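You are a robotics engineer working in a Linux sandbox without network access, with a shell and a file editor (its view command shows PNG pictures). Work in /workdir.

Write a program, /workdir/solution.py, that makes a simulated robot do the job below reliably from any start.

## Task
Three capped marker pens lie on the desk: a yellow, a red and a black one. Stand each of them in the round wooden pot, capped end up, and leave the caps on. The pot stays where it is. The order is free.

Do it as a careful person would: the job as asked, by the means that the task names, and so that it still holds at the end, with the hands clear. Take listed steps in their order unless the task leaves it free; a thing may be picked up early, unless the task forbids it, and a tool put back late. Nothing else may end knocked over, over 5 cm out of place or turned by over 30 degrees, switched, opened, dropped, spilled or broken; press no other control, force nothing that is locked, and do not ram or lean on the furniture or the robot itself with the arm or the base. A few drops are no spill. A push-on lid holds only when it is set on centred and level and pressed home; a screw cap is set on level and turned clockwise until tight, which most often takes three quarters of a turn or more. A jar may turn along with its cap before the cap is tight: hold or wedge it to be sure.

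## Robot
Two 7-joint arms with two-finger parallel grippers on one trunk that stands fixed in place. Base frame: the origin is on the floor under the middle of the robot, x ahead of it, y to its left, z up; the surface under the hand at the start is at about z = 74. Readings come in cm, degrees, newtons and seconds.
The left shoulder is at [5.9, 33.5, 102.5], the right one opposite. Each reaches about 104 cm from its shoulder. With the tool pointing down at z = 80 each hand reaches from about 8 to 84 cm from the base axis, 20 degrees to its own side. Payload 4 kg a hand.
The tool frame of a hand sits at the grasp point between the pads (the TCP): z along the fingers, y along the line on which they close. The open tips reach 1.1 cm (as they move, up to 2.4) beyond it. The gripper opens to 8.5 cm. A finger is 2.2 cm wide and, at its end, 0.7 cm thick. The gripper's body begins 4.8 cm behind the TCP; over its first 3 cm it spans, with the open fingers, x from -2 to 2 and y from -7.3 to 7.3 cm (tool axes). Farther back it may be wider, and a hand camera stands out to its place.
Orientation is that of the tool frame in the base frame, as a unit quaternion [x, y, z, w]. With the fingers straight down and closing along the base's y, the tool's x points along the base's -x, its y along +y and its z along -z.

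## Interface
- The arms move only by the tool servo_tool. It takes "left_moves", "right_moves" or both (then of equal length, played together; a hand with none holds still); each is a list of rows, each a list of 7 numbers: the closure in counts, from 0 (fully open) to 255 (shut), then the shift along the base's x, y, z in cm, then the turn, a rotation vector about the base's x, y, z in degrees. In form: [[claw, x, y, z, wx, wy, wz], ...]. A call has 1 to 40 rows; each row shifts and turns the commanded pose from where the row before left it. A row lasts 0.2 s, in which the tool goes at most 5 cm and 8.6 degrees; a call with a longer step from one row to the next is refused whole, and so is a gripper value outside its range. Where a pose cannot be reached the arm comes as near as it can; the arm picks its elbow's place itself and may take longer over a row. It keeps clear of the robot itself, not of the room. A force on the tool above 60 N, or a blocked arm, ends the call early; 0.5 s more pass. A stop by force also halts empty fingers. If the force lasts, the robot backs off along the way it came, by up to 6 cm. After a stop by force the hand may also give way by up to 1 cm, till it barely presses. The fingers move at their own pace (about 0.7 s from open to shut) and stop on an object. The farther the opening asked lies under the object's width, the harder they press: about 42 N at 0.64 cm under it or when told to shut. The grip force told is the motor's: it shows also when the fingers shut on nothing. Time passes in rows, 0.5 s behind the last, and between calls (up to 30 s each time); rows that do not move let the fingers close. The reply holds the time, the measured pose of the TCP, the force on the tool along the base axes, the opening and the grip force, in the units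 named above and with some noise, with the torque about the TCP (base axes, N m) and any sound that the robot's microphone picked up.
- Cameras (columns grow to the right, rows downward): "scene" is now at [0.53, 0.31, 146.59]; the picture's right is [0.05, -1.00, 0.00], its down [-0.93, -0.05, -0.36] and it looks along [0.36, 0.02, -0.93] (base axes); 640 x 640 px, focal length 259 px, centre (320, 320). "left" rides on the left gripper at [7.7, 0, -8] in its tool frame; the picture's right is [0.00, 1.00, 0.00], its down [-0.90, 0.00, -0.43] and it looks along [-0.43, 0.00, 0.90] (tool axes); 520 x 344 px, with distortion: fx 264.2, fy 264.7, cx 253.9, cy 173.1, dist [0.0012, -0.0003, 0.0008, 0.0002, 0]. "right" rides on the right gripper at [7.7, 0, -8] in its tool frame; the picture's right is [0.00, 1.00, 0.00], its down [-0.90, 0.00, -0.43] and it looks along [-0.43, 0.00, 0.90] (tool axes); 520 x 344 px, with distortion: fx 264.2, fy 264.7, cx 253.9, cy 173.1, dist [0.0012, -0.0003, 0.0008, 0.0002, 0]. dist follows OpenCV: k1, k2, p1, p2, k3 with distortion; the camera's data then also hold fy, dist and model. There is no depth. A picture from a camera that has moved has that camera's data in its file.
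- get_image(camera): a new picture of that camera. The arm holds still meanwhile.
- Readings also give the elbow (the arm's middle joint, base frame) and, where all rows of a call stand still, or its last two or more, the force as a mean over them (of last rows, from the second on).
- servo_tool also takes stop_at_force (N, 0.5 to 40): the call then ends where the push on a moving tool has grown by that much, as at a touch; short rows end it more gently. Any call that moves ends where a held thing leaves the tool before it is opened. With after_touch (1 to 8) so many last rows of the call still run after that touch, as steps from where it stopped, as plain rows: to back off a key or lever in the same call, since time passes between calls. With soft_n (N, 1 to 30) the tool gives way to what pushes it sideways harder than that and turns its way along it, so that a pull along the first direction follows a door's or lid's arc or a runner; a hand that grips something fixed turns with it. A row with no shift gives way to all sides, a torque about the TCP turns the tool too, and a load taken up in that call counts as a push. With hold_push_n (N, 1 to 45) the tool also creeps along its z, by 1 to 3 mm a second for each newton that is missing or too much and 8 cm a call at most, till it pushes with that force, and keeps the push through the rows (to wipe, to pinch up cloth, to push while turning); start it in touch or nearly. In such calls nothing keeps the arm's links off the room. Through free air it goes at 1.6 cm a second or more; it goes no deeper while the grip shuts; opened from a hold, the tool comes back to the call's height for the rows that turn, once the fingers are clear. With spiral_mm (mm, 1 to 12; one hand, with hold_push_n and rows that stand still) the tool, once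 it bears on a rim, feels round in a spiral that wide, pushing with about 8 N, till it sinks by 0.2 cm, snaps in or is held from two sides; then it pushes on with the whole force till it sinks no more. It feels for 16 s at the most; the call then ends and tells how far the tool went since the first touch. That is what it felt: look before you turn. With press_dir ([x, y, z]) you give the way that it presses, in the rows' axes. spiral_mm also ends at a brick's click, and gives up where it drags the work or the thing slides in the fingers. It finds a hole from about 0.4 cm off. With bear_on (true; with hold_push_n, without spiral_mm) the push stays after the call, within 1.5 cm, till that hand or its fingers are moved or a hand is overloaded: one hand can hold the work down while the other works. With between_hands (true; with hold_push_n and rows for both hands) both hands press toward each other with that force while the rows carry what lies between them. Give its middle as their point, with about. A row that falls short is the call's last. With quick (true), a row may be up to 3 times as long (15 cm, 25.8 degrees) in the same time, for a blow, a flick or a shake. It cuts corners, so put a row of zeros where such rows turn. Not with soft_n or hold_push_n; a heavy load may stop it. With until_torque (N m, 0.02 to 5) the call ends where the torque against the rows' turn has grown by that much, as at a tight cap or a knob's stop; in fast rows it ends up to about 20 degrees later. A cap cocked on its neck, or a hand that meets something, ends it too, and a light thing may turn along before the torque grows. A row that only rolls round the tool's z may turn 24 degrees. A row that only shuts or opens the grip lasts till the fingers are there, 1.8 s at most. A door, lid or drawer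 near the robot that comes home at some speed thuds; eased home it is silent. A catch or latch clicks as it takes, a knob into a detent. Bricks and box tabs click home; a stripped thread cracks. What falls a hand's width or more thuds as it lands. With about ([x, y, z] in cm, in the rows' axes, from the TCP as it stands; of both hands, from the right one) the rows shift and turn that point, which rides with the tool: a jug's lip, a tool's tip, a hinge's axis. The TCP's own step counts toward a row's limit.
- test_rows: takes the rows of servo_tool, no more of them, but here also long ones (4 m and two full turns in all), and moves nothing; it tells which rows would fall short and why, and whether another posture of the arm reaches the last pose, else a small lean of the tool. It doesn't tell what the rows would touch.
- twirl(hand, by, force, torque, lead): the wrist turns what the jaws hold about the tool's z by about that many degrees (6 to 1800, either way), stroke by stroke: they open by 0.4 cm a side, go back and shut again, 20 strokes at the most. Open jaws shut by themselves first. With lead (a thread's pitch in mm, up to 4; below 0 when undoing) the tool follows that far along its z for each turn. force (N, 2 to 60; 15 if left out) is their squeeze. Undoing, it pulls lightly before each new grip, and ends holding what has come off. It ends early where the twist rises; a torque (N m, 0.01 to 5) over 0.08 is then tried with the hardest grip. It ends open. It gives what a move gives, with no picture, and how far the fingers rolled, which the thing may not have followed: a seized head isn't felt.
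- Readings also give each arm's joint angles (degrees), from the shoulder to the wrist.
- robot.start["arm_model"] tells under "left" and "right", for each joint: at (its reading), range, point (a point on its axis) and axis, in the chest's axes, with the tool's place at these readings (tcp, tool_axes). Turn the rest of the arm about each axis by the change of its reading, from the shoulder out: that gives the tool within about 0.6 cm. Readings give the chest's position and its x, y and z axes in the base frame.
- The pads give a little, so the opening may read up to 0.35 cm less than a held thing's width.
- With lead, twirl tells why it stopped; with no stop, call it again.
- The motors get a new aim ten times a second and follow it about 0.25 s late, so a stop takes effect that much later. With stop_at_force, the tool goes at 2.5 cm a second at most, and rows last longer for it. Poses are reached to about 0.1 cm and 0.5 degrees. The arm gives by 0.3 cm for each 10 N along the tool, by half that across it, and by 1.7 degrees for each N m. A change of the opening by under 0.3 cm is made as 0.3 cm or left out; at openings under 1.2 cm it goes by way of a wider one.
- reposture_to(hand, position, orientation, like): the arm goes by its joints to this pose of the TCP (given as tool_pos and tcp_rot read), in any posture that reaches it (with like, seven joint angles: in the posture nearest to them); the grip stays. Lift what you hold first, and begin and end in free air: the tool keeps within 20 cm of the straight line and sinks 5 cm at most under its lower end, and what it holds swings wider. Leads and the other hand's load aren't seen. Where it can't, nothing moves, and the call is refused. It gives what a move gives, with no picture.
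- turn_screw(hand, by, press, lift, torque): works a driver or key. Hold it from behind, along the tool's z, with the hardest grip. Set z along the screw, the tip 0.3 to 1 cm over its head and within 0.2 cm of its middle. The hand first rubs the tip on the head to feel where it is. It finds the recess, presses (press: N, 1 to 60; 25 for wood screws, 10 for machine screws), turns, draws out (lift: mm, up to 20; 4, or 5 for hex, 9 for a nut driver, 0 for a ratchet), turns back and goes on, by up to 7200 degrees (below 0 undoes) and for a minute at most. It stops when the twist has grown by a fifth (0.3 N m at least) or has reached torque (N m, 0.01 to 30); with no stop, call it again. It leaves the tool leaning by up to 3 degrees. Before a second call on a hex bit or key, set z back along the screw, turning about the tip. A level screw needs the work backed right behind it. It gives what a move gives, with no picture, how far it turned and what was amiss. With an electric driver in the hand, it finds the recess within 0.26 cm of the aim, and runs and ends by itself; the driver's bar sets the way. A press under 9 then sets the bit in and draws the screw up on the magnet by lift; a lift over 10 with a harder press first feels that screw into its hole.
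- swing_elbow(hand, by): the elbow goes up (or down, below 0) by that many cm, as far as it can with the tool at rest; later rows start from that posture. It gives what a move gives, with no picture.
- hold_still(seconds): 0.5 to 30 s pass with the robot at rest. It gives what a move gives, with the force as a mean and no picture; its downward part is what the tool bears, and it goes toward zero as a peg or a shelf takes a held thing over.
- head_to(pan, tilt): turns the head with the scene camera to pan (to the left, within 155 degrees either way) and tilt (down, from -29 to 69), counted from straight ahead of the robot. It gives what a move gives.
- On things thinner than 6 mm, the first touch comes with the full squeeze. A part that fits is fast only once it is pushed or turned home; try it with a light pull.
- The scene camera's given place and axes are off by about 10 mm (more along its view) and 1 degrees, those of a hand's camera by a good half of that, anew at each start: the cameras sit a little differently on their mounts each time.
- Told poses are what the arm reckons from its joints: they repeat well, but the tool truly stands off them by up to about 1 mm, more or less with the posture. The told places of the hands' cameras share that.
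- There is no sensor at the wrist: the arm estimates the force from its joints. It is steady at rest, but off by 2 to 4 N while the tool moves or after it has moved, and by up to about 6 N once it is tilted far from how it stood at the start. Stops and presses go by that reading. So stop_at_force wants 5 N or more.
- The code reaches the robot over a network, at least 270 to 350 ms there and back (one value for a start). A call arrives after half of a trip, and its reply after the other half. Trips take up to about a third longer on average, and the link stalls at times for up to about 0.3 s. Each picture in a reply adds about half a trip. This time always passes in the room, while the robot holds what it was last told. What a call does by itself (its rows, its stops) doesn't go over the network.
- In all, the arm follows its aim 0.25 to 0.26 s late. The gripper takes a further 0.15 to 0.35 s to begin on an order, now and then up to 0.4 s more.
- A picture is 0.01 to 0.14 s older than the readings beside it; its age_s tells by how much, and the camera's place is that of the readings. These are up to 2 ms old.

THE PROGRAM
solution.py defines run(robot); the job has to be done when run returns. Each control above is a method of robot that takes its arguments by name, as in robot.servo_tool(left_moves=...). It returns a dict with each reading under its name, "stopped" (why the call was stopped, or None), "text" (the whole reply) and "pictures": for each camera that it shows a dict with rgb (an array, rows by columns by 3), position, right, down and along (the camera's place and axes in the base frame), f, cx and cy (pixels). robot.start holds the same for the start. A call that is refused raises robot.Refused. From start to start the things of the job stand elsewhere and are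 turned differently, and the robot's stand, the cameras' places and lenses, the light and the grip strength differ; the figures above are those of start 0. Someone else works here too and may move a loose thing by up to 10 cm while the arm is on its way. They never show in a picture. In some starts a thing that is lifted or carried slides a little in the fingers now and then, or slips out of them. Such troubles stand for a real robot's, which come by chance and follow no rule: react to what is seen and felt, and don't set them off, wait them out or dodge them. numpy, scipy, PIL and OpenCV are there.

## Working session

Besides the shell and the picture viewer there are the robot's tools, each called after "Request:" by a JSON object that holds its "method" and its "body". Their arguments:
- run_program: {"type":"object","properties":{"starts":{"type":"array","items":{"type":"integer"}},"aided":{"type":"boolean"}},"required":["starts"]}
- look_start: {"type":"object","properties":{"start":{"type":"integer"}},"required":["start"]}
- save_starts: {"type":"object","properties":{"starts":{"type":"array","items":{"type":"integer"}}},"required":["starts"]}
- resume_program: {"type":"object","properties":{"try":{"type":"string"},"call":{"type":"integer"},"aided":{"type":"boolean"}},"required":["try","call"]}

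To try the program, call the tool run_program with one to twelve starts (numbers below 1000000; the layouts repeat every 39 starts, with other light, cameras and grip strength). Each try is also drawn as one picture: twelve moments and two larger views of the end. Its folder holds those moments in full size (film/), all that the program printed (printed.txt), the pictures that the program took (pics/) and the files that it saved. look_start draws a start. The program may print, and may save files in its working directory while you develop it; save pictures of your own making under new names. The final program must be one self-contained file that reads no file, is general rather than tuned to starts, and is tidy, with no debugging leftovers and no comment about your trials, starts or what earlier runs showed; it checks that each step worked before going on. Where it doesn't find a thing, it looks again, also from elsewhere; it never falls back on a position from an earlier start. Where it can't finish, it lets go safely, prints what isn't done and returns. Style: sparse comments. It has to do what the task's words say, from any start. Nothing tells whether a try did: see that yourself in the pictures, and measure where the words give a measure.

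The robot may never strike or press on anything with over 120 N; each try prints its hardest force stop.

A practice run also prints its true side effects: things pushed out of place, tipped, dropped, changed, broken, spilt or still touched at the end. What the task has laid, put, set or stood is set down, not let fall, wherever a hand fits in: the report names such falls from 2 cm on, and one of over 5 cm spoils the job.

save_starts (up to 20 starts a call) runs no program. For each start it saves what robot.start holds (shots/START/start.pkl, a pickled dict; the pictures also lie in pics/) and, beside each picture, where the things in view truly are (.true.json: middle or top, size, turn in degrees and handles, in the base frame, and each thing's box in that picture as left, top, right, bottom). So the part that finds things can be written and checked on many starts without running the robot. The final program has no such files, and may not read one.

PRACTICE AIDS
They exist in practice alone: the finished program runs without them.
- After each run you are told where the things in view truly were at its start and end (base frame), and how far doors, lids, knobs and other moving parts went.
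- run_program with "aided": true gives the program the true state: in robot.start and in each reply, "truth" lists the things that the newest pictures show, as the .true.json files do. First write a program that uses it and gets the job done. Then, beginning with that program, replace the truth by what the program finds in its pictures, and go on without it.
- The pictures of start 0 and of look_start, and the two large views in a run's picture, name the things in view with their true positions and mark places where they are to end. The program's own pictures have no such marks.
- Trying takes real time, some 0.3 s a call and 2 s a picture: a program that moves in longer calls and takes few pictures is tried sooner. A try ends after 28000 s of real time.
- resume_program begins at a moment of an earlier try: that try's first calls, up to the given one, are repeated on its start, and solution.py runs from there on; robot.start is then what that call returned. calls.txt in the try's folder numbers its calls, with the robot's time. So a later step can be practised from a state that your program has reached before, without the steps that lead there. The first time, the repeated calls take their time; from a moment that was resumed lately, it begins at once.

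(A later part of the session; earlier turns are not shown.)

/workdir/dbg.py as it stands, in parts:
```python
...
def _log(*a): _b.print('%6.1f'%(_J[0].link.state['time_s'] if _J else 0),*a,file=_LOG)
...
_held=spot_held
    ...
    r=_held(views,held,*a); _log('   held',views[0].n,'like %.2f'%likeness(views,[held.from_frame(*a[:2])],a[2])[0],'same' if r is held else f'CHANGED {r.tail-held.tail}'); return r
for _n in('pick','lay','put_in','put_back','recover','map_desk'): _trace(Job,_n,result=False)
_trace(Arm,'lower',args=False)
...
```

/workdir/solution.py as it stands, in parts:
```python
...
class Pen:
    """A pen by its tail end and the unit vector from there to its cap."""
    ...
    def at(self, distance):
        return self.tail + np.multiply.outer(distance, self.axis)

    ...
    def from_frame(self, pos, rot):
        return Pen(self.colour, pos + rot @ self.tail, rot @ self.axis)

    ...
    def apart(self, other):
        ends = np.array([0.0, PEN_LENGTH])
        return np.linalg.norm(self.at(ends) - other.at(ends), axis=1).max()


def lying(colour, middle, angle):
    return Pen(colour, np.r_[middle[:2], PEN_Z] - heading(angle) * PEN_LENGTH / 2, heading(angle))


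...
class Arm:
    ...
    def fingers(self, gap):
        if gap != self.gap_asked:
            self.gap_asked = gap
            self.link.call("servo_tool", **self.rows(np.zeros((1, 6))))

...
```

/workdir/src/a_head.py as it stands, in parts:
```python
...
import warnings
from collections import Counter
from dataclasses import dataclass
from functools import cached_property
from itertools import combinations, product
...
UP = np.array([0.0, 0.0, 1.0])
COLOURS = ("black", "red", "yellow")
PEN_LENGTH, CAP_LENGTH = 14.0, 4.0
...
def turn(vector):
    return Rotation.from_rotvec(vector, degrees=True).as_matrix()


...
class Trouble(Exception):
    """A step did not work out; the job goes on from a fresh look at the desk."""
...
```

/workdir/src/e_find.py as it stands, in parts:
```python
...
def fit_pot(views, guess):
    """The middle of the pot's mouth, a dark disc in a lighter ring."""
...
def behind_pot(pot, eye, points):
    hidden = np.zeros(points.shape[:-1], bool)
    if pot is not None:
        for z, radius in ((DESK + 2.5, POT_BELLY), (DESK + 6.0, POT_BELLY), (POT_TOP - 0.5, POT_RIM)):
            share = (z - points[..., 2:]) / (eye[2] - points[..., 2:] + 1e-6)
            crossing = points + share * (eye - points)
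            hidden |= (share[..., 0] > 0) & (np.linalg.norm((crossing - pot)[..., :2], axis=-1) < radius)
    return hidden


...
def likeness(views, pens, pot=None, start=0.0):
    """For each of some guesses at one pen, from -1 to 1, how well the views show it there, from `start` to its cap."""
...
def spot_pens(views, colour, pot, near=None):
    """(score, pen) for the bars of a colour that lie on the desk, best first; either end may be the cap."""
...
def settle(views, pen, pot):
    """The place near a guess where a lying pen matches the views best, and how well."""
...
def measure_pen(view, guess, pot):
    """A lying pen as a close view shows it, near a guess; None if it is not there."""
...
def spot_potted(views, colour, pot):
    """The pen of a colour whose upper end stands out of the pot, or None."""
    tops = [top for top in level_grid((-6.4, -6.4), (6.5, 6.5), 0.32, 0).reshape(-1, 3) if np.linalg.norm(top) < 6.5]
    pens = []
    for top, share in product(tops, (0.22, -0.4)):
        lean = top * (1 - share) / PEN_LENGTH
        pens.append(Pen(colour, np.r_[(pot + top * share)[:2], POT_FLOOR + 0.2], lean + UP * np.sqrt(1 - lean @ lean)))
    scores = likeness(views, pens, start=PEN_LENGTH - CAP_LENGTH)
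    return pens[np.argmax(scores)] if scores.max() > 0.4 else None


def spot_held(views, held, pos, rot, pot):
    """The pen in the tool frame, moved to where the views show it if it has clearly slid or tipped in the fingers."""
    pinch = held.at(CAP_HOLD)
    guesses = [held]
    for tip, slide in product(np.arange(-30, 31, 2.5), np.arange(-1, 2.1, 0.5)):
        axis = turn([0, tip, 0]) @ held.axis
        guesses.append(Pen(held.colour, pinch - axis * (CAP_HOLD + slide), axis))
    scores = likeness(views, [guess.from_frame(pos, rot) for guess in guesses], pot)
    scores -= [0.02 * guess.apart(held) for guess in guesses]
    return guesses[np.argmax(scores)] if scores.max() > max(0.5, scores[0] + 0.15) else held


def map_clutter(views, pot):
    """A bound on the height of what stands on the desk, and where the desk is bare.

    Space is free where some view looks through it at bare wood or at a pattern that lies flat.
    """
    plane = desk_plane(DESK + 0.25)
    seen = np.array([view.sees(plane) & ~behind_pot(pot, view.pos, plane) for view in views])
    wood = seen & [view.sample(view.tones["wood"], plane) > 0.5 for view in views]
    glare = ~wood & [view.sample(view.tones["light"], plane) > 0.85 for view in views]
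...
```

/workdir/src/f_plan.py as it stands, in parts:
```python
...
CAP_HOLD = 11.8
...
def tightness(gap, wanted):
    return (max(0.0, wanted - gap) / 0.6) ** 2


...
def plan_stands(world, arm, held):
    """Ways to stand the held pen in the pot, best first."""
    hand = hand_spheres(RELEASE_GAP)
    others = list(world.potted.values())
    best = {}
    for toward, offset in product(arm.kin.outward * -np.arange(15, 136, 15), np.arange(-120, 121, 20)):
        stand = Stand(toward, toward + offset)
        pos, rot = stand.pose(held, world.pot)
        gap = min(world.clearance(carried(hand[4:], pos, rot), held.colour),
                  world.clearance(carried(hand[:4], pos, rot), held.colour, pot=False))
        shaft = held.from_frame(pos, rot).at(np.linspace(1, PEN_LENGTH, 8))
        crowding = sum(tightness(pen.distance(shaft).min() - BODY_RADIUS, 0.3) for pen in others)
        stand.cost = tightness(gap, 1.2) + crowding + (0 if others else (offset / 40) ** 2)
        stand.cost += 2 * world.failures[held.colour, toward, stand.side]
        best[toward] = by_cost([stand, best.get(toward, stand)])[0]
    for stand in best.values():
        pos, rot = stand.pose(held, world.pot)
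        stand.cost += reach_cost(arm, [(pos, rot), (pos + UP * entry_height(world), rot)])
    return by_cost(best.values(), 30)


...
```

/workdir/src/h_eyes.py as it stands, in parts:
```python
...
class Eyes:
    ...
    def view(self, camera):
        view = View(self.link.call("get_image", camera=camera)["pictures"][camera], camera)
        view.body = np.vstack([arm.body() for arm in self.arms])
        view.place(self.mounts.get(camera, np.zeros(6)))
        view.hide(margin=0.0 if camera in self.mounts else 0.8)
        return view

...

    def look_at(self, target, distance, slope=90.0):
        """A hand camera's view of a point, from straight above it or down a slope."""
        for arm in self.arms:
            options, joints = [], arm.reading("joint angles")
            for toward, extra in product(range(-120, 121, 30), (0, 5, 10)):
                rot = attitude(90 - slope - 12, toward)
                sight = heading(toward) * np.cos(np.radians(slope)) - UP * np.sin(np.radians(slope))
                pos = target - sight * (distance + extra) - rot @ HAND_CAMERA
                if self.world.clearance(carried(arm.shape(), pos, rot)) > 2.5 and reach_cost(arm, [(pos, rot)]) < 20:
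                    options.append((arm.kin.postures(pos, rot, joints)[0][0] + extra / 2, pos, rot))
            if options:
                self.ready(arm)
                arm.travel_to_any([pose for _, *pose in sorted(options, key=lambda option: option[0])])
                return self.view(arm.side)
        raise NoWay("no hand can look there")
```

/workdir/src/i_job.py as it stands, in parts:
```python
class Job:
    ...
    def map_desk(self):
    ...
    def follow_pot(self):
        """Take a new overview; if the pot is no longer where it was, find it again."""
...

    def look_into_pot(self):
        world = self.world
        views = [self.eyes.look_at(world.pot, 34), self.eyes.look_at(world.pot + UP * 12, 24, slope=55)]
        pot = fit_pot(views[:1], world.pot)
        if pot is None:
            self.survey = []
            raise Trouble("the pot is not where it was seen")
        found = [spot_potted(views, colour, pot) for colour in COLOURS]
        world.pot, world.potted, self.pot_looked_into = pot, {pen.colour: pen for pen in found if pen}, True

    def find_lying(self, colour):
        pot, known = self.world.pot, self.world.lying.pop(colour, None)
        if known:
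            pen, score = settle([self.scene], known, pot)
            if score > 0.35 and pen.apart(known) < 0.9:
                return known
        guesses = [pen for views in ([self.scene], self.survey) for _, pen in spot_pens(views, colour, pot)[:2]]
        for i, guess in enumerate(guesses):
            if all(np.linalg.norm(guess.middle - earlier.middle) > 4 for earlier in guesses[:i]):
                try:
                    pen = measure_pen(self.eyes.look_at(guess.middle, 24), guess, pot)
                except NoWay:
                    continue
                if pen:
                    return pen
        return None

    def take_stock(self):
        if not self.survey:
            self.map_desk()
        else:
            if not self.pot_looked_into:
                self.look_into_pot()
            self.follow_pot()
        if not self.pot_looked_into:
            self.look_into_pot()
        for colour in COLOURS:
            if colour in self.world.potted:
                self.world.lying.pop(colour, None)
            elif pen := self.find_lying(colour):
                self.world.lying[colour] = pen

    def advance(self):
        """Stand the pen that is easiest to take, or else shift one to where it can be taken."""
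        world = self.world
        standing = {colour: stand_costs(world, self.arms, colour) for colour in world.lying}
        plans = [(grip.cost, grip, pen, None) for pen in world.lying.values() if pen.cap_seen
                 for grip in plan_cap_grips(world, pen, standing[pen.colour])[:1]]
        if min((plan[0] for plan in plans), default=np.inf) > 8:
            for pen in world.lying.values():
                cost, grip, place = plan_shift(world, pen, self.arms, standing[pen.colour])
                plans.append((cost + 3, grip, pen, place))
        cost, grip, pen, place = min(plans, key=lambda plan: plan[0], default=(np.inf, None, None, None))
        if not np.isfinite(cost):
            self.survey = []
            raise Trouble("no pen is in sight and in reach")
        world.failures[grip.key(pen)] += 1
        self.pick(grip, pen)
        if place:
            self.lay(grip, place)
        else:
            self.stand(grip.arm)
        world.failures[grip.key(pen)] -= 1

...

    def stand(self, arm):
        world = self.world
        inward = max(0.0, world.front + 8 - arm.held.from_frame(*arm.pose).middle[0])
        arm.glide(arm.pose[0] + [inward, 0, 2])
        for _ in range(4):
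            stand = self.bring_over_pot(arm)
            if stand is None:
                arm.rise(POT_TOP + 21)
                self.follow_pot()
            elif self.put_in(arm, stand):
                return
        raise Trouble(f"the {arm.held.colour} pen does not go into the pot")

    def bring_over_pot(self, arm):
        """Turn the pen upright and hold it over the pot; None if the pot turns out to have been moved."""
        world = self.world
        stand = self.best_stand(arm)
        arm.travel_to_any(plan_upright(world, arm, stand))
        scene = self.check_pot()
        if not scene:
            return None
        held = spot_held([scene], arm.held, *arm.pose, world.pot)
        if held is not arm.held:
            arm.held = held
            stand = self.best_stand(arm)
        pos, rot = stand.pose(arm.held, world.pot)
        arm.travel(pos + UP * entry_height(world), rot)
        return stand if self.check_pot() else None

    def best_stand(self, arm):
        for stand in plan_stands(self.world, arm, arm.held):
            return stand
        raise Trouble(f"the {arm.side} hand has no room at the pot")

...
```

```bash
cd /workdir && python3 - <<'E'
import re
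def sub(fn,a,b):
    s=open(fn).read(); assert s.count(a)==1,(fn,a,s.count(a)); open(fn,'w').write(s.replace(a,b))
f='src/e_find.py'
sub(f,'''            hidden |= (share[..., 0] > 0) & (np.linalg.norm((crossing - pot)[..., :2], axis=-1) < radius)''',
'''            hidden |= (np.abs(share[..., 0] - 0.5) < 0.5) & (np.linalg.norm((crossing - pot)[..., :2], axis=-1) < radius)''')
sub(f,'''    """The pen of a colour whose upper end stands out of the pot, or None."""''',
'''    """The pen of a colour whose upper end stands out of the pot in two of the views, or None."""''')
sub(f,'''    scores = likeness(views, pens, start=PEN_LENGTH - CAP_LENGTH)
    return pens[np.argmax(scores)] if scores.max() > 0.4 else None''',
'''    each = np.sort([likeness([view], pens, start=PEN_LENGTH - CAP_LENGTH) for view in views], axis=0)
    scores = 0.4 * each[-1] + 0.6 * each[-2]
    return pens[np.argmax(scores)] if scores.max() > 0.58 else None''')
s=open(f).read()
i=s.index('def spot_held'); j=s.index('def map_clutter')
s=s[:i]+'''def spot_held(close, far, held, pos, rot, pot):
    """The pen in the tool frame, moved if the hand's camera shows clearly that it has slid or tipped in the fingers."""
    pinch = held.at(CAP_HOLD)
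    guesses = [held]
    for tip, slide in product(np.arange(-40, 41, 2.0), np.arange(-1, 2.1, 0.5)):
        axis = turn([0, tip, 0]) @ held.axis
        guesses.append(Pen(held.colour, pinch - axis * (CAP_HOLD + slide), axis))
    pens = [guess.from_frame(pos, rot) for guess in guesses]
    scores = likeness([close], pens)
    if scores.max() < max(0.7, scores[0] + 0.2):
        return held
    scores += likeness([far], pens, pot) - [0.03 * guess.apart(held) for guess in guesses]
    return guesses[np.argmax(scores)]


'''+s[j:]
open(f,'w').write(s)

f='src/f_plan.py'
sub(f,'''        stand.cost = tightness(gap, 1.2) + crowding + (0 if others else (offset / 40) ** 2)
''','''        stand.cost = tightness(gap, 1.2) + crowding + (0 if others else (offset / 40) ** 2)
        stand.cost += ((abs(toward) - 80) / 40) ** 2
''')

f='src/h_eyes.py'
sub(f,'''    def look_at(self, target, distance, slope=90.0):
        """A hand camera's view of a point, from straight above it or down a slope."""''',
'''    def look_at(self, target, distance, slope=90.0, bearings=range(-120, 121, 30)):
        """A hand camera's view of a point, from straight above it or down a slope."""''')
sub(f,"product(range(-120, 121, 30), (0, 5, 10))","product(bearings, (0, 5, 10))")

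f='src/i_job.py'
s=open(f).read()
i=s.index('    def look_into_pot'); j=s.index('    def advance')
s=s[:i]+'''    def look_into_pot(self):
        """See where exactly the pot is and which pens stand in it; if one is missing, look from more sides."""
        world = self.world
        views = [self.eyes.look_at(world.pot, 34)]
        pot = fit_pot(views, world.pot)
        if pot is None:
            self.survey = []
            raise Trouble("the pot is not where it was seen")
        world.pot = pot
        wanted, found = [colour for colour in COLOURS if colour not in world.lying], {}
        for bearings in ((-30, 0, 30), (60, 90), (-60, -90)):
            if len(found) < len(wanted):
                with suppress(NoWay):
                    views.append(self.eyes.look_at(pot + UP * 12, 24, 55, bearings))
                    found = {colour: pen for colour in wanted if (pen := spot_potted(views, colour, pot))}
        world.potted, self.pot_looked_into = found, True

    def find_lying(self, colour):
        pot, known = self.world.pot, self.world.lying.pop(colour, None)
        if known:
            pen, score = settle([self.scene], known, pot)
            if score > 0.35 and pen.apart(known) < 0.9:
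                return known
        guesses = [pen for views in ([self.scene], self.survey) for _, pen in spot_pens(views, colour, pot)[:2]]
        for i, guess in enumerate(guesses):
            if all(np.linalg.norm(guess.middle - earlier.middle) > 4 for earlier in guesses[:i]):
                with suppress(NoWay):
                    if pen := measure_pen(self.eyes.look_at(guess.middle, 24), guess, pot):
                        return pen
        return None

    def search_desk(self):
        for colour in COLOURS:
            if colour not in self.world.potted and (pen := self.find_lying(colour)):
                self.world.lying[colour] = pen

    def take_stock(self):
        if self.survey:
            self.follow_pot()
        else:
            self.map_desk()
        self.search_desk()
        if not self.pot_looked_into:
            expected = set(self.world.potted)
            self.look_into_pot()
            if expected - set(self.world.potted):
                raise Trouble("a pen has not stayed in the pot")

'''+s[j:]
s=s.replace('''        self.check_pot_placeholder''','')
s=s.replace('''        held = spot_held([scene], arm.held, *arm.pose, world.pot)
        if held is not arm.held:
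            arm.held = held
            stand = self.best_stand(arm)
''','''        held = spot_held(self.eyes.view(arm.side), scene, gripped, *arm.pose, world.pot)
        if held is not arm.held:
            arm.held = held
            stand = self.best_stand(arm)
''')
s=s.replace('def bring_over_pot(self, arm):','def bring_over_pot(self, arm, gripped):').replace('self.bring_over_pot(arm)','self.bring_over_pot(arm, gripped)')
s=s.replace('''    def stand(self, arm):
        world = self.world
''','''    def stand(self, arm):
        world, gripped = self.world, arm.held
''').replace('''        for _ in range(4):
            stand = self.bring''','''        for _ in range(3):
            stand = self.bring''')
open(f,'w').write(s)
sub('src/a_head.py','from collections import Counter\n','from collections import Counter\nfrom contextlib import suppress\n')
s=open('dbg.py').read()
i=s.index('def spot_held'); j=s.index("for _n in('pick'")
s=s[:i]+'''def spot_held(close,far,held,*a):
    r=_held(close,far,held,*a); P=[held.from_frame(*a[:2])]
    _log('   held',close.n,far.n,'like %.2f %.2f'%(likeness([close],P)[0],likeness([far],P,a[2])[0]),'same' if r is held else f'CHANGED {r.tail-held.tail}'); _SHOTS[close.n]['held']=(held.colour,held.tail,held.axis); return r
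'''+s[j:]
open('dbg.py','w').write(s)
E
./build.sh; grep -n "def take_stock" -A14 solution.py
```

```text
1140:    def take_stock(self):
1141-        if self.survey:
1142-            self.follow_pot()
1143-        else:
1144-            self.map_desk()
1145-        self.search_desk()
1146-        if not self.pot_looked_into:
1147-            expected = set(self.world.potted)
1148-            self.look_into_pot()
1149-            if expected - set(self.world.potted):
1150-                raise Trouble("a pen has not stayed in the pot")
1151-
1152-    def advance(self):
1153-        """Stand the pen that is easiest to take, or else shift one to where it can be taken."""
1154-        world = self.world
```

Request:
{"method": "run_program", "body": {"starts": [156,158,161,165,168,171,174,180]}}

```text
start 156: the program ran to its end; ended at 530 s after 239 calls; force stops 0; side effects: none; picture: runs/011_start156/film.png
truly, at the start (base frame, cm): marker pen middle [35.0, 15.9, 74.7], turned 0.0 degrees; pen pot top [36.0, -1.1, 75.2], turned 80.0 degrees; marker pen middle [35.8, -15.5, 74.7], turned -1.0 degrees; marker pen middle [25.9, -20.6, 74.7], turned 0.0 degrees; tablet power button middle [59.2, 23.7, 94.1], slid to -0.0 (shut 0.0, open 0.1); tablet computer middle [55.7, 12.7, 84.1], turned -89.0 degrees; toy elephant middle [70.4, -18.4, 84.7], turned -70.0 degrees; audio interface monitor knob middle [66.1, -21.0, 78.2], turned to 135.0 degrees (shut 0.0, open 270.0); computer mouse middle [42.4, -34.1, 76.5], turned -150.0 degrees; near screen middle [71.7, -23.5, 113.6], turned -103.0 degrees; audio interface phantom switch middle [65.6, -13.5, 78.0], turned to -0.0 degrees (shut 0.0, open 50.0); far screen middle [71.2, 31.7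, 113.6], turned -74.0 degrees; mouse mat middle [38.4, -32.6, 74.1], turned -4.0 degrees; marker cap middle [35.7, -21.4, 74.8], turned -1.0 degrees; interface lead middle [60.8, -10.3, 74.5]; audio interface gain knob middle [66.1, -9.0, 78.2], turned to 0.0 degrees (shut 0.0, open 270.0)
truly, at the end (base frame, cm): marker pen middle [34.5, -3.5, 81.3], turned -58.0 degrees; pen pot top [36.0, -1.1, 75.2], turned 80.0 degrees; marker pen middle [36.1, 1.1, 81.3], turned -157.0 degrees; marker pen middle [38.2, -2.5, 81.2], turned -135.0 degrees; headphones middle [39.1, 51.5, 78.6], turned -160.0 degrees; tablet power button middle [59.2, 23.7, 94.1], slid to -0.0 (shut 0.0, open 0.1); little desk lamp middle [59.8, 61.0, 101.7], turned 0.0 degrees; computer mouse middle [42.4, -34.1, 76.5], turned -150.0 degrees; mug middle [57.8, 43.2, 80.8], turned -55.0 degrees; far screen middle [71.2, 31.7, 113.6], turned -74.0 degrees; mouse mat middle [38.4, -32.6, 74.1], turned -4.0 degrees; near screen middle [71.7, -23.5, 113.6], turned -103.0 degrees; three-way outlet splitter middle [60.2, -51.9, 75.4], turned 8.0 degrees; marker cap middle [33.9, -4.8, 87.0], turned -58.0 degrees; tablet computer middle [55.7, 12.7, 84.1], turned -89.0 degrees; marker cap middle [39.4, -3.8, 86.9], turned -135.0 degrees
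truly, parts that move: tablet power button slides from 0 (shut) to 1 (open) mm: -0 at the start, -0 to -0 on the way, -0 at the end; audio interface monitor knob turns from 0 (shut) to 270 (open) degrees: 135 at the start, 135 to 135 on the way, 135 at the end; audio interface phantom switch turns from 0 (shut) to 50 (open) degrees: -0 at the start, -0 to -0 on the way, -0 at the end; audio interface gain knob turns from 0 (shut) to 270 (open) degrees: 0 at the start, 0 to 0 on the way, 0 at the end
the yellow pen slipped out of the fingers; looking again
the yellow pen slipped out of the fingers; looking again
the right arm fell short: out of reach; looking again
all three pens stand in the pot

start 158: the program ran to its end; ended at 322 s after 132 calls; force stops 0; side effects: none; picture: runs/011_start158/film.png
truly, at the start (base frame, cm): marker pen middle [45.0, 10.9, 74.7], turned 0.0 degrees; marker pen middle [45.8, -20.5, 74.7], turned -1.0 degrees; marker pen middle [35.9, -25.6, 74.7], turned 0.0 degrees; computer mouse middle [52.4, -39.1, 76.5], turned -150.0 degrees; marker cap middle [45.0, 5.0, 74.8], turned 0.0 degrees; mouse mat middle [48.4, -37.6, 74.1], turned -4.0 degrees; tablet computer middle [65.7, 7.7, 84.1], turned -89.0 degrees; marker cap middle [45.7, -26.4, 74.8], turned -1.0 degrees; burl pen pot middle [56.0, -18.6, 79.1], turned 174.0 degrees; marker cap middle [35.9, -31.5, 74.8], turned 0.0 degrees; audio interface monitor knob middle [76.1, -26.0, 78.2], turned to 135.0 degrees (shut 0.0, open 270.0); toy elephant middle [80.4, -23.4, 84.7], turned -70.0 degrees; near screen middle [81.7, -28.5, 113.6], turned -103.0 degrees; three-way outlet splitter middle [70.2, -56.9, 75.4], turned 8.0 degrees; interface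 lead middle [70.8, -15.3, 74.5]; audio interface gain knob middle [76.1, -14.0, 78.2], turned to 0.0 degrees (shut 0.0, open 270.0)
truly, at the end (base frame, cm): marker pen middle [53.5, -19.5, 81.2], turned 159.0 degrees; marker pen middle [57.4, -20.9, 81.2], turned -166.0 degrees; marker pen middle [56.9, -16.0, 81.3], turned 166.0 degrees; headphones middle [49.1, 46.5, 78.6], turned -160.0 degrees; marker cap middle [52.2, -20.6, 86.9], turned 159.0 degrees; marker cap middle [57.7, -22.5, 86.9], turned -166.0 degrees; computer mouse middle [52.4, -39.1, 76.5], turned -150.0 degrees; mouse mat middle [48.4, -37.6, 74.1], turned -4.0 degrees; little desk lamp middle [69.8, 56.0, 101.7], turned 0.0 degrees; marker cap middle [57.5, -14.6, 87.0], turned 166.0 degrees; mug middle [67.8, 38.2, 80.8], turned -55.0 degrees; burl pen pot middle [56.0, -18.6, 79.1], turned 174.0 degrees
truly, parts that move: audio interface monitor knob turns from 0 (shut) to 270 (open) degrees: 135 at the start, 135 to 135 on the way, 135 at the end; audio interface gain knob turns from 0 (shut) to 270 (open) degrees: 0 at the start, 0 to 0 on the way, 0 at the end; audio interface phantom switch turns from 0 (shut) to 50 (open) degrees: -0 at the start, -0 to -0 on the way, -0 at the end
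all three pens stand in the pot

start 161: the program ran to its end; ended at 356 s after 153 calls; force stops 0; side effects: none; picture: runs/011_start161/film.png
truly, at the start (base frame, cm): marker pen middle [45.0, 15.9, 74.7], turned 0.0 degrees; marker pen middle [45.8, -15.5, 74.7], turned -1.0 degrees; marker pen middle [35.9, -20.6, 74.7], turned 0.0 degrees; tablet computer middle [65.7, 12.7, 84.1], turned -89.0 degrees; computer mouse middle [52.4, -34.1, 76.5], turned -150.0 degrees; marker cap middle [45.0, 10.0, 74.8], turned 0.0 degrees; burl pen pot middle [51.2, 0.0, 79.1], turned -3.0 degrees; marker cap middle [45.7, -21.4, 74.8], turned -1.0 degrees; mouse mat middle [48.4, -32.6, 74.1], turned -4.0 degrees; marker cap middle [35.9, -26.5, 74.8], turned 0.0 degrees; near screen middle [81.7, -23.5, 113.6], turned -103.0 degrees; audio interface monitor knob middle [76.1, -21.0, 78.2], turned to 135.0 degrees (shut 0.0, open 270.0); toy elephant middle [80.4, -18.4, 84.7], turned -70.0 degrees; audio interface phantom switch middle [75.6, -13.5, 78.0], turned to -0.0 degrees (shut 0.0, open 50.0); interface lead middle [70.8, -10.3, 74.5]; far screen middle [81.2, 31.7, 113.6], turned -74.0 degrees
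truly, at the end (base frame, cm): marker pen middle [52.8, -2.1, 81.2], turned -177.0 degrees; marker pen middle [49.1, -1.8, 81.3], turned -160.0 degrees; marker pen middle [51.9, 2.5, 81.2], turned 164.0 degrees; headphones middle [49.1, 51.5, 78.6], turned -160.0 degrees; computer mouse middle [52.4, -34.1, 76.5], turned -150.0 degrees; mouse mat middle [48.4, -32.6, 74.1], turned -4.0 degrees; little desk lamp middle [69.8, 61.0, 101.7], turned 0.0 degrees; mug middle [67.8, 43.2, 80.8], turned -55.0 degrees; far screen middle [81.2, 31.7, 113.6], turned -74.0 degrees
truly, parts that move: audio interface monitor knob turns from 0 (shut) to 270 (open) degrees: 135 at the start, 135 to 135 on the way, 135 at the end; audio interface phantom switch turns from 0 (shut) to 50 (open) degrees: -0 at the start, -0 to -0 on the way, -0 at the end; audio interface gain knob turns from 0 (shut) to 270 (open) degrees: 0 at the start, 0 to 0 on the way, 0 at the end; far screen power button slides from 0 (shut) to 2 (open) mm: -0 at the start, -0 to -0 on the way, -0 at the end
all three pens stand in the pot

start 165: the program ran to its end; ended at 387 s after 169 calls; force stops 0; side effects: none; picture: runs/011_start165/film.png
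truly, at the start (base frame, cm): marker pen middle [45.0, 10.9, 74.7], turned 0.0 degrees; marker pen middle [45.8, -20.5, 74.7], turned -1.0 degrees; marker pen middle [35.9, -25.6, 74.7], turned 0.0 degrees; tablet computer middle [65.7, 7.7, 84.1], turned -89.0 degrees; burl pen pot middle [53.0, 0.0, 79.1], turned 0.0 degrees; marker cap middle [45.0, 5.0, 74.8], turned 0.0 degrees; marker cap middle [45.7, -26.4, 74.8], turned -1.0 degrees; computer mouse middle [52.4, -39.1, 76.5], turned -150.0 degrees; marker cap middle [35.9, -31.5, 74.8], turned 0.0 degrees; mouse mat middle [48.4, -37.6, 74.1], turned -4.0 degrees; headphones middle [49.1, 46.5, 78.6], turned -160.0 degrees; mug middle [67.8, 38.2, 80.8], turned -55.0 degrees; far screen middle [81.2, 26.7, 113.6], turned -74.0 degrees; near screen middle [81.7, -28.5, 113.6], turned -103.0 degrees; audio interface gain knob middle [76.1, -14.0, 78.2], turned to 0.0 degrees (shut 0.0, open 270.0); interface lead middle [70.8, -15.3, 74.5]
truly, at the end (base frame, cm): marker pen middle [54.5, -2.2, 81.2], turned -164.0 degrees; marker pen middle [53.6, 2.6, 81.2], turned 162.0 degrees; headphones middle [49.1, 46.5, 78.6], turned -160.0 degrees; computer mouse middle [52.4, -39.1, 76.5], turned -150.0 degrees; mouse mat middle [48.4, -37.6, 74.1], turned -4.0 degrees; little desk lamp middle [69.8, 56.0, 101.7], turned 0.0 degrees; mug middle [67.8, 38.2, 80.8], turned -55.0 degrees
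truly, parts that move: audio interface gain knob turns from 0 (shut) to 270 (open) degrees: 0 at the start, 0 to 0 on the way, 0 at the end; audio interface monitor knob turns from 0 (shut) to 270 (open) degrees: 135 at the start, 135 to 135 on the way, 135 at the end; audio interface phantom switch turns from 0 (shut) to 50 (open) degrees: -0 at the start, -0 to -0 on the way, -0 at the end; far screen power button slides from 0 (shut) to 2 (open) mm: -0 at the start, -0 to -0 on the way, -0 at the end; tablet power button slides from 0 (shut) to 1 (open) mm: -0 at the start, -0 to -0 on the way, -0 at the end
the red pen slipped out of the fingers; looking again
all three pens stand in the pot

start 168: the program ran to its end; ended at 429 s after 179 calls; force stops 0; side effects: none; picture: runs/011_start168/film.png
truly, at the start (base frame, cm): marker pen middle [35.0, 20.9, 74.7], turned 0.0 degrees; pen pot top [43.0, 10.0, 75.2], turned 0.0 degrees; marker pen middle [35.8, -10.5, 74.7], turned -1.0 degrees; marker pen middle [25.9, -15.6, 74.7], turned 0.0 degrees; tablet power button middle [59.2, 28.7, 94.1], slid to -0.0 (shut 0.0, open 0.1); near screen middle [71.7, -18.5, 113.6], turned -103.0 degrees; tablet computer middle [55.7, 17.7, 84.1], turned -89.0 degrees; toy elephant middle [70.4, -13.4, 84.7], turned -70.0 degrees; computer mouse middle [42.4, -29.1, 76.5], turned -150.0 degrees; far screen middle [71.2, 36.7, 113.6], turned -74.0 degrees; audio interface monitor knob middle [66.1, -16.0, 78.2], turned to 135.0 degrees (shut 0.0, open 270.0); mouse mat middle [38.4, -27.6, 74.1], turned -4.0 degrees; marker cap middle [35.7, -16.4, 74.8], turned -1.0 degrees; audio interface phantom switch middle [65.6, -8.5, 78.0], turned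 to -0.0 degrees (shut 0.0, open 50.0); burl pen pot middle [43.0, 10.0, 79.1], turned 0.0 degrees; interface lead middle [60.8, -5.3, 74.5]
truly, at the end (base frame, cm): marker pen middle [41.2, 7.8, 81.3], turned -178.0 degrees; pen pot top [43.0, 10.0, 75.2], turned 0.0 degrees; marker pen middle [44.3, 12.4, 81.3], turned -171.0 degrees; tablet power button middle [59.2, 28.7, 94.1], slid to -0.0 (shut 0.0, open 0.1); headphones middle [39.1, 56.5, 78.6], turned -160.0 degrees; far screen middle [71.2, 36.7, 113.6], turned -74.0 degrees; mug middle [57.8, 48.2, 80.8], turned -55.0 degrees; computer mouse middle [42.4, -29.1, 76.5], turned -150.0 degrees; marker cap middle [45.1, 13.7, 87.0], turned -171.0 degrees; marker cap middle [38.9, 11.6, 86.9], turned -176.0 degrees; mouse mat middle [38.4, -27.6, 74.1], turned -4.0 degrees; tablet computer middle [55.7, 17.7, 84.1], turned -89.0 degrees; three-way outlet splitter middle [60.2, -46.9, 75.4], turned 8.0 degrees; near screen middle [71.7, -18.5, 113.6], turned -103.0 degrees; marker cap middle [40.6, 6.7, 87.1], turned -178.0 degrees; burl pen pot middle [43.0, 10.0, 79.1], turned 0.0 degrees
truly, parts that move: tablet power button slides from 0 (shut) to 1 (open) mm: -0 at the start, -0 to -0 on the way, -0 at the end; audio interface monitor knob turns from 0 (shut) to 270 (open) degrees: 135 at the start, 135 to 135 on the way, 135 at the end; audio interface phantom switch turns from 0 (shut) to 50 (open) degrees: -0 at the start, -0 to -0 on the way, -0 at the end; audio interface gain knob turns from 0 (shut) to 270 (open) degrees: 0 at the start, 0 to 0 on the way, 0 at the end; far screen power button slides from 0 (shut) to 2 (open) mm: -0 at the start, -0 to -0 on the way, -0 at the end
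all three pens stand in the pot

start 171: the program ran to its end; ended at 360 s after 150 calls; force stops 0; side effects: none; picture: runs/011_start171/film.png
truly, at the start (base frame, cm): marker pen middle [45.0, 15.9, 74.7], turned 0.0 degrees; marker pen middle [45.8, -15.5, 74.7], turned -1.0 degrees; marker pen middle [35.9, -20.6, 74.7], turned 0.0 degrees; marker cap middle [45.7, -21.4, 74.8], turned -1.0 degrees; computer mouse middle [52.4, -34.1, 76.5], turned -150.0 degrees; mouse mat middle [48.4, -32.6, 74.1], turned -4.0 degrees; marker cap middle [45.0, 10.0, 74.8], turned 0.0 degrees; burl pen pot middle [53.0, 5.0, 79.1], turned 0.0 degrees; marker cap middle [35.9, -26.5, 74.8], turned 0.0 degrees; tablet computer middle [65.7, 12.7, 84.1], turned -89.0 degrees; near screen middle [81.7, -23.5, 113.6], turned -103.0 degrees; toy elephant middle [80.4, -18.4, 84.7], turned -70.0 degrees; audio interface monitor knob middle [76.1, -21.0, 78.2], turned to 135.0 degrees (shut 0.0, open 270.0); audio interface phantom switch middle [75.6, -13.5, 78.0], turned to -0.0 degrees (shut 0.0, open 50.0); interface lead middle [70.8, -10.3, 74.5]; audio interface gain knob middle [76.1, -9.0, 78.2], turned to 0.0 degrees (shut 0.0, open 270.0)
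truly, at the end (base frame, cm): marker pen middle [51.3, 3.7, 81.0], turned 165.0 degrees; marker pen middle [54.4, 3.5, 81.0], turned 179.0 degrees; marker pen middle [54.6, 7.2, 81.3], turned 148.0 degrees; headphones middle [49.1, 51.5, 78.6], turned -160.0 degrees; computer mouse middle [52.4, -34.1, 76.5], turned -150.0 degrees; mouse mat middle [48.4, -32.6, 74.1], turned -4.0 degrees; little desk lamp middle [69.8, 61.0, 101.7], turned 0.0 degrees; mug middle [67.8, 43.2, 80.8], turned -55.0 degrees; marker cap middle [55.6, 8.5, 86.9], turned 148.0 degrees; far screen middle [81.2, 31.7, 113.6], turned -74.0 degrees
truly, parts that move: audio interface monitor knob turns from 0 (shut) to 270 (open) degrees: 135 at the start, 135 to 135 on the way, 135 at the end; audio interface phantom switch turns from 0 (shut) to 50 (open) degrees: -0 at the start, -0 to -0 on the way, -0 at the end; audio interface gain knob turns from 0 (shut) to 270 (open) degrees: 0 at the start, 0 to 0 on the way, 0 at the end; tablet power button slides from 0 (shut) to 1 (open) mm: -0 at the start, -0 to -0 on the way, -0 at the end
all three pens stand in the pot

start 174: the program ran to its end; ended at 405 s after 175 calls; force stops 0; side effects: none; picture: runs/011_start174/film.png
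truly, at the start (base frame, cm): marker pen middle [35.0, 15.9, 74.7], turned 0.0 degrees; pen pot top [43.0, 5.0, 75.2], turned 0.0 degrees; marker pen middle [35.8, -15.5, 74.7], turned -1.0 degrees; marker pen middle [25.9, -20.6, 74.7], turned 0.0 degrees; tablet computer middle [55.7, 12.7, 84.1], turned -89.0 degrees; computer mouse middle [42.4, -34.1, 76.5], turned -150.0 degrees; near screen middle [71.7, -23.5, 113.6], turned -103.0 degrees; burl pen pot middle [43.0, 5.0, 79.1], turned 0.0 degrees; mouse mat middle [38.4, -32.6, 74.1], turned -4.0 degrees; marker cap middle [35.7, -21.4, 74.8], turned -1.0 degrees; marker cap middle [35.0, 10.0, 74.8], turned 0.0 degrees; toy elephant middle [70.4, -18.4, 84.7], turned -70.0 degrees; audio interface monitor knob middle [66.1, -21.0, 78.2], turned to 135.0 degrees (shut 0.0, open 270.0); far screen middle [71.2, 31.7, 113.6], turned -74.0 degrees; marker cap middle [25.9, -26.5, 74.8], turned 0.0 degrees; audio interface phantom switch middle [65.6, -13.5, 78.0], turned to -0.0 degrees (shut 0.0, open 50.0)
truly, at the end (base frame, cm): marker pen middle [41.3, 2.7, 81.3], turned 179.0 degrees; pen pot top [43.0, 5.0, 75.2], turned 0.0 degrees; marker pen middle [44.2, 7.4, 81.2], turned -170.0 degrees; headphones middle [39.1, 51.5, 78.6], turned -160.0 degrees; little desk lamp middle [59.8, 61.0, 101.7], turned 0.0 degrees; computer mouse middle [42.4, -34.1, 76.5], turned -150.0 degrees; mug middle [57.8, 43.2, 80.8], turned -55.0 degrees; far screen middle [71.2, 31.7, 113.6], turned -74.0 degrees; mouse mat middle [38.4, -32.6, 74.1], turned -4.0 degrees; near screen middle [71.7, -23.5, 113.6], turned -103.0 degrees; marker cap middle [45.1, 8.7, 86.9], turned -170.0 degrees; marker cap middle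 [39.0, 6.9, 86.9], turned -176.0 degrees; three-way outlet splitter middle [60.2, -51.9, 75.4], turned 8.0 degrees; tablet computer middle [55.7, 12.7, 84.1], turned -89.0 degrees
truly, parts that move: audio interface monitor knob turns from 0 (shut) to 270 (open) degrees: 135 at the start, 135 to 135 on the way, 135 at the end; audio interface phantom switch turns from 0 (shut) to 50 (open) degrees: -0 at the start, -0 to -0 on the way, -0 at the end; audio interface gain knob turns from 0 (shut) to 270 (open) degrees: 0 at the start, 0 to 0 on the way, 0 at the end
all three pens stand in the pot

start 180: the program ran to its end; ended at 405 s after 181 calls; force stops 0; side effects: none; picture: runs/011_start180/film.png
truly, at the start (base frame, cm): marker pen middle [35.0, 15.9, 74.7], turned 0.0 degrees; pen pot top [43.0, 5.0, 75.2], turned 0.0 degrees; marker pen middle [35.8, -15.5, 74.7], turned -1.0 degrees; marker pen middle [25.9, -20.6, 74.7], turned 0.0 degrees; tablet computer middle [55.7, 12.7, 84.1], turned -89.0 degrees; near screen middle [71.7, -23.5, 113.6], turned -103.0 degrees; burl pen pot middle [43.0, 5.0, 79.1], turned 0.0 degrees; far screen middle [71.2, 31.7, 113.6], turned -74.0 degrees; toy elephant middle [70.4, -18.4, 84.7], turned -70.0 degrees; computer mouse middle [42.4, -34.1, 76.5], turned -150.0 degrees; audio interface monitor knob middle [66.1, -21.0, 78.2], turned to 135.0 degrees (shut 0.0, open 270.0); marker cap middle [35.7, -21.4, 74.8], turned -1.0 degrees; mouse mat middle [38.4, -32.6, 74.1], turned -4.0 degrees; audio interface phantom switch middle [65.6, -13.5, 78.0], turned to -0.0 degrees (shut 0.0, open 50.0); marker cap middle [35.0, 10.0, 74.8], turned 0.0 degrees; interface lead middle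 [60.8, -10.3, 74.5]
truly, at the end (base frame, cm): marker pen middle [41.2, 3.0, 81.2], turned 178.0 degrees; pen pot top [43.0, 5.0, 75.2], turned 0.0 degrees; marker pen middle [42.5, 7.6, 81.2], turned -179.0 degrees; marker pen middle [45.6, 5.9, 81.3], turned 143.0 degrees; headphones middle [39.1, 51.5, 78.6], turned -160.0 degrees; little desk lamp middle [59.8, 61.0, 101.7], turned 0.0 degrees; computer mouse middle [42.4, -34.1, 76.5], turned -150.0 degrees; mug middle [57.8, 43.2, 80.8], turned -55.0 degrees; far screen middle [71.2, 31.7, 113.6], turned -74.0 degrees; mouse mat middle [38.4, -32.6, 74.1], turned -4.0 degrees; near screen middle [71.7, -23.5, 113.6], turned -103.0 degrees; marker cap middle [42.3, 9.3, 86.9], turned -179.0 degrees; three-way outlet splitter middle [60.2, -51.9, 75.4], turned 8.0 degrees; marker cap middle [47.0, 6.4, 87.0], turned 143.0 degrees; tablet computer middle [55.7, 12.7, 84.1], turned -89.0 degrees
truly, parts that move: audio interface monitor knob turns from 0 (shut) to 270 (open) degrees: 135 at the start, 135 to 135 on the way, 135 at the end; audio interface phantom switch turns from 0 (shut) to 50 (open) degrees: -0 at the start, -0 to -0 on the way, -0 at the end; audio interface gain knob turns from 0 (shut) to 270 (open) degrees: 0 at the start, 0 to 0 on the way, 0 at the end; far screen power button slides from 0 (shut) to 2 (open) mm: -0 at the start, -0 to -0 on the way, -0 at the end
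all three pens stand in the pot
```

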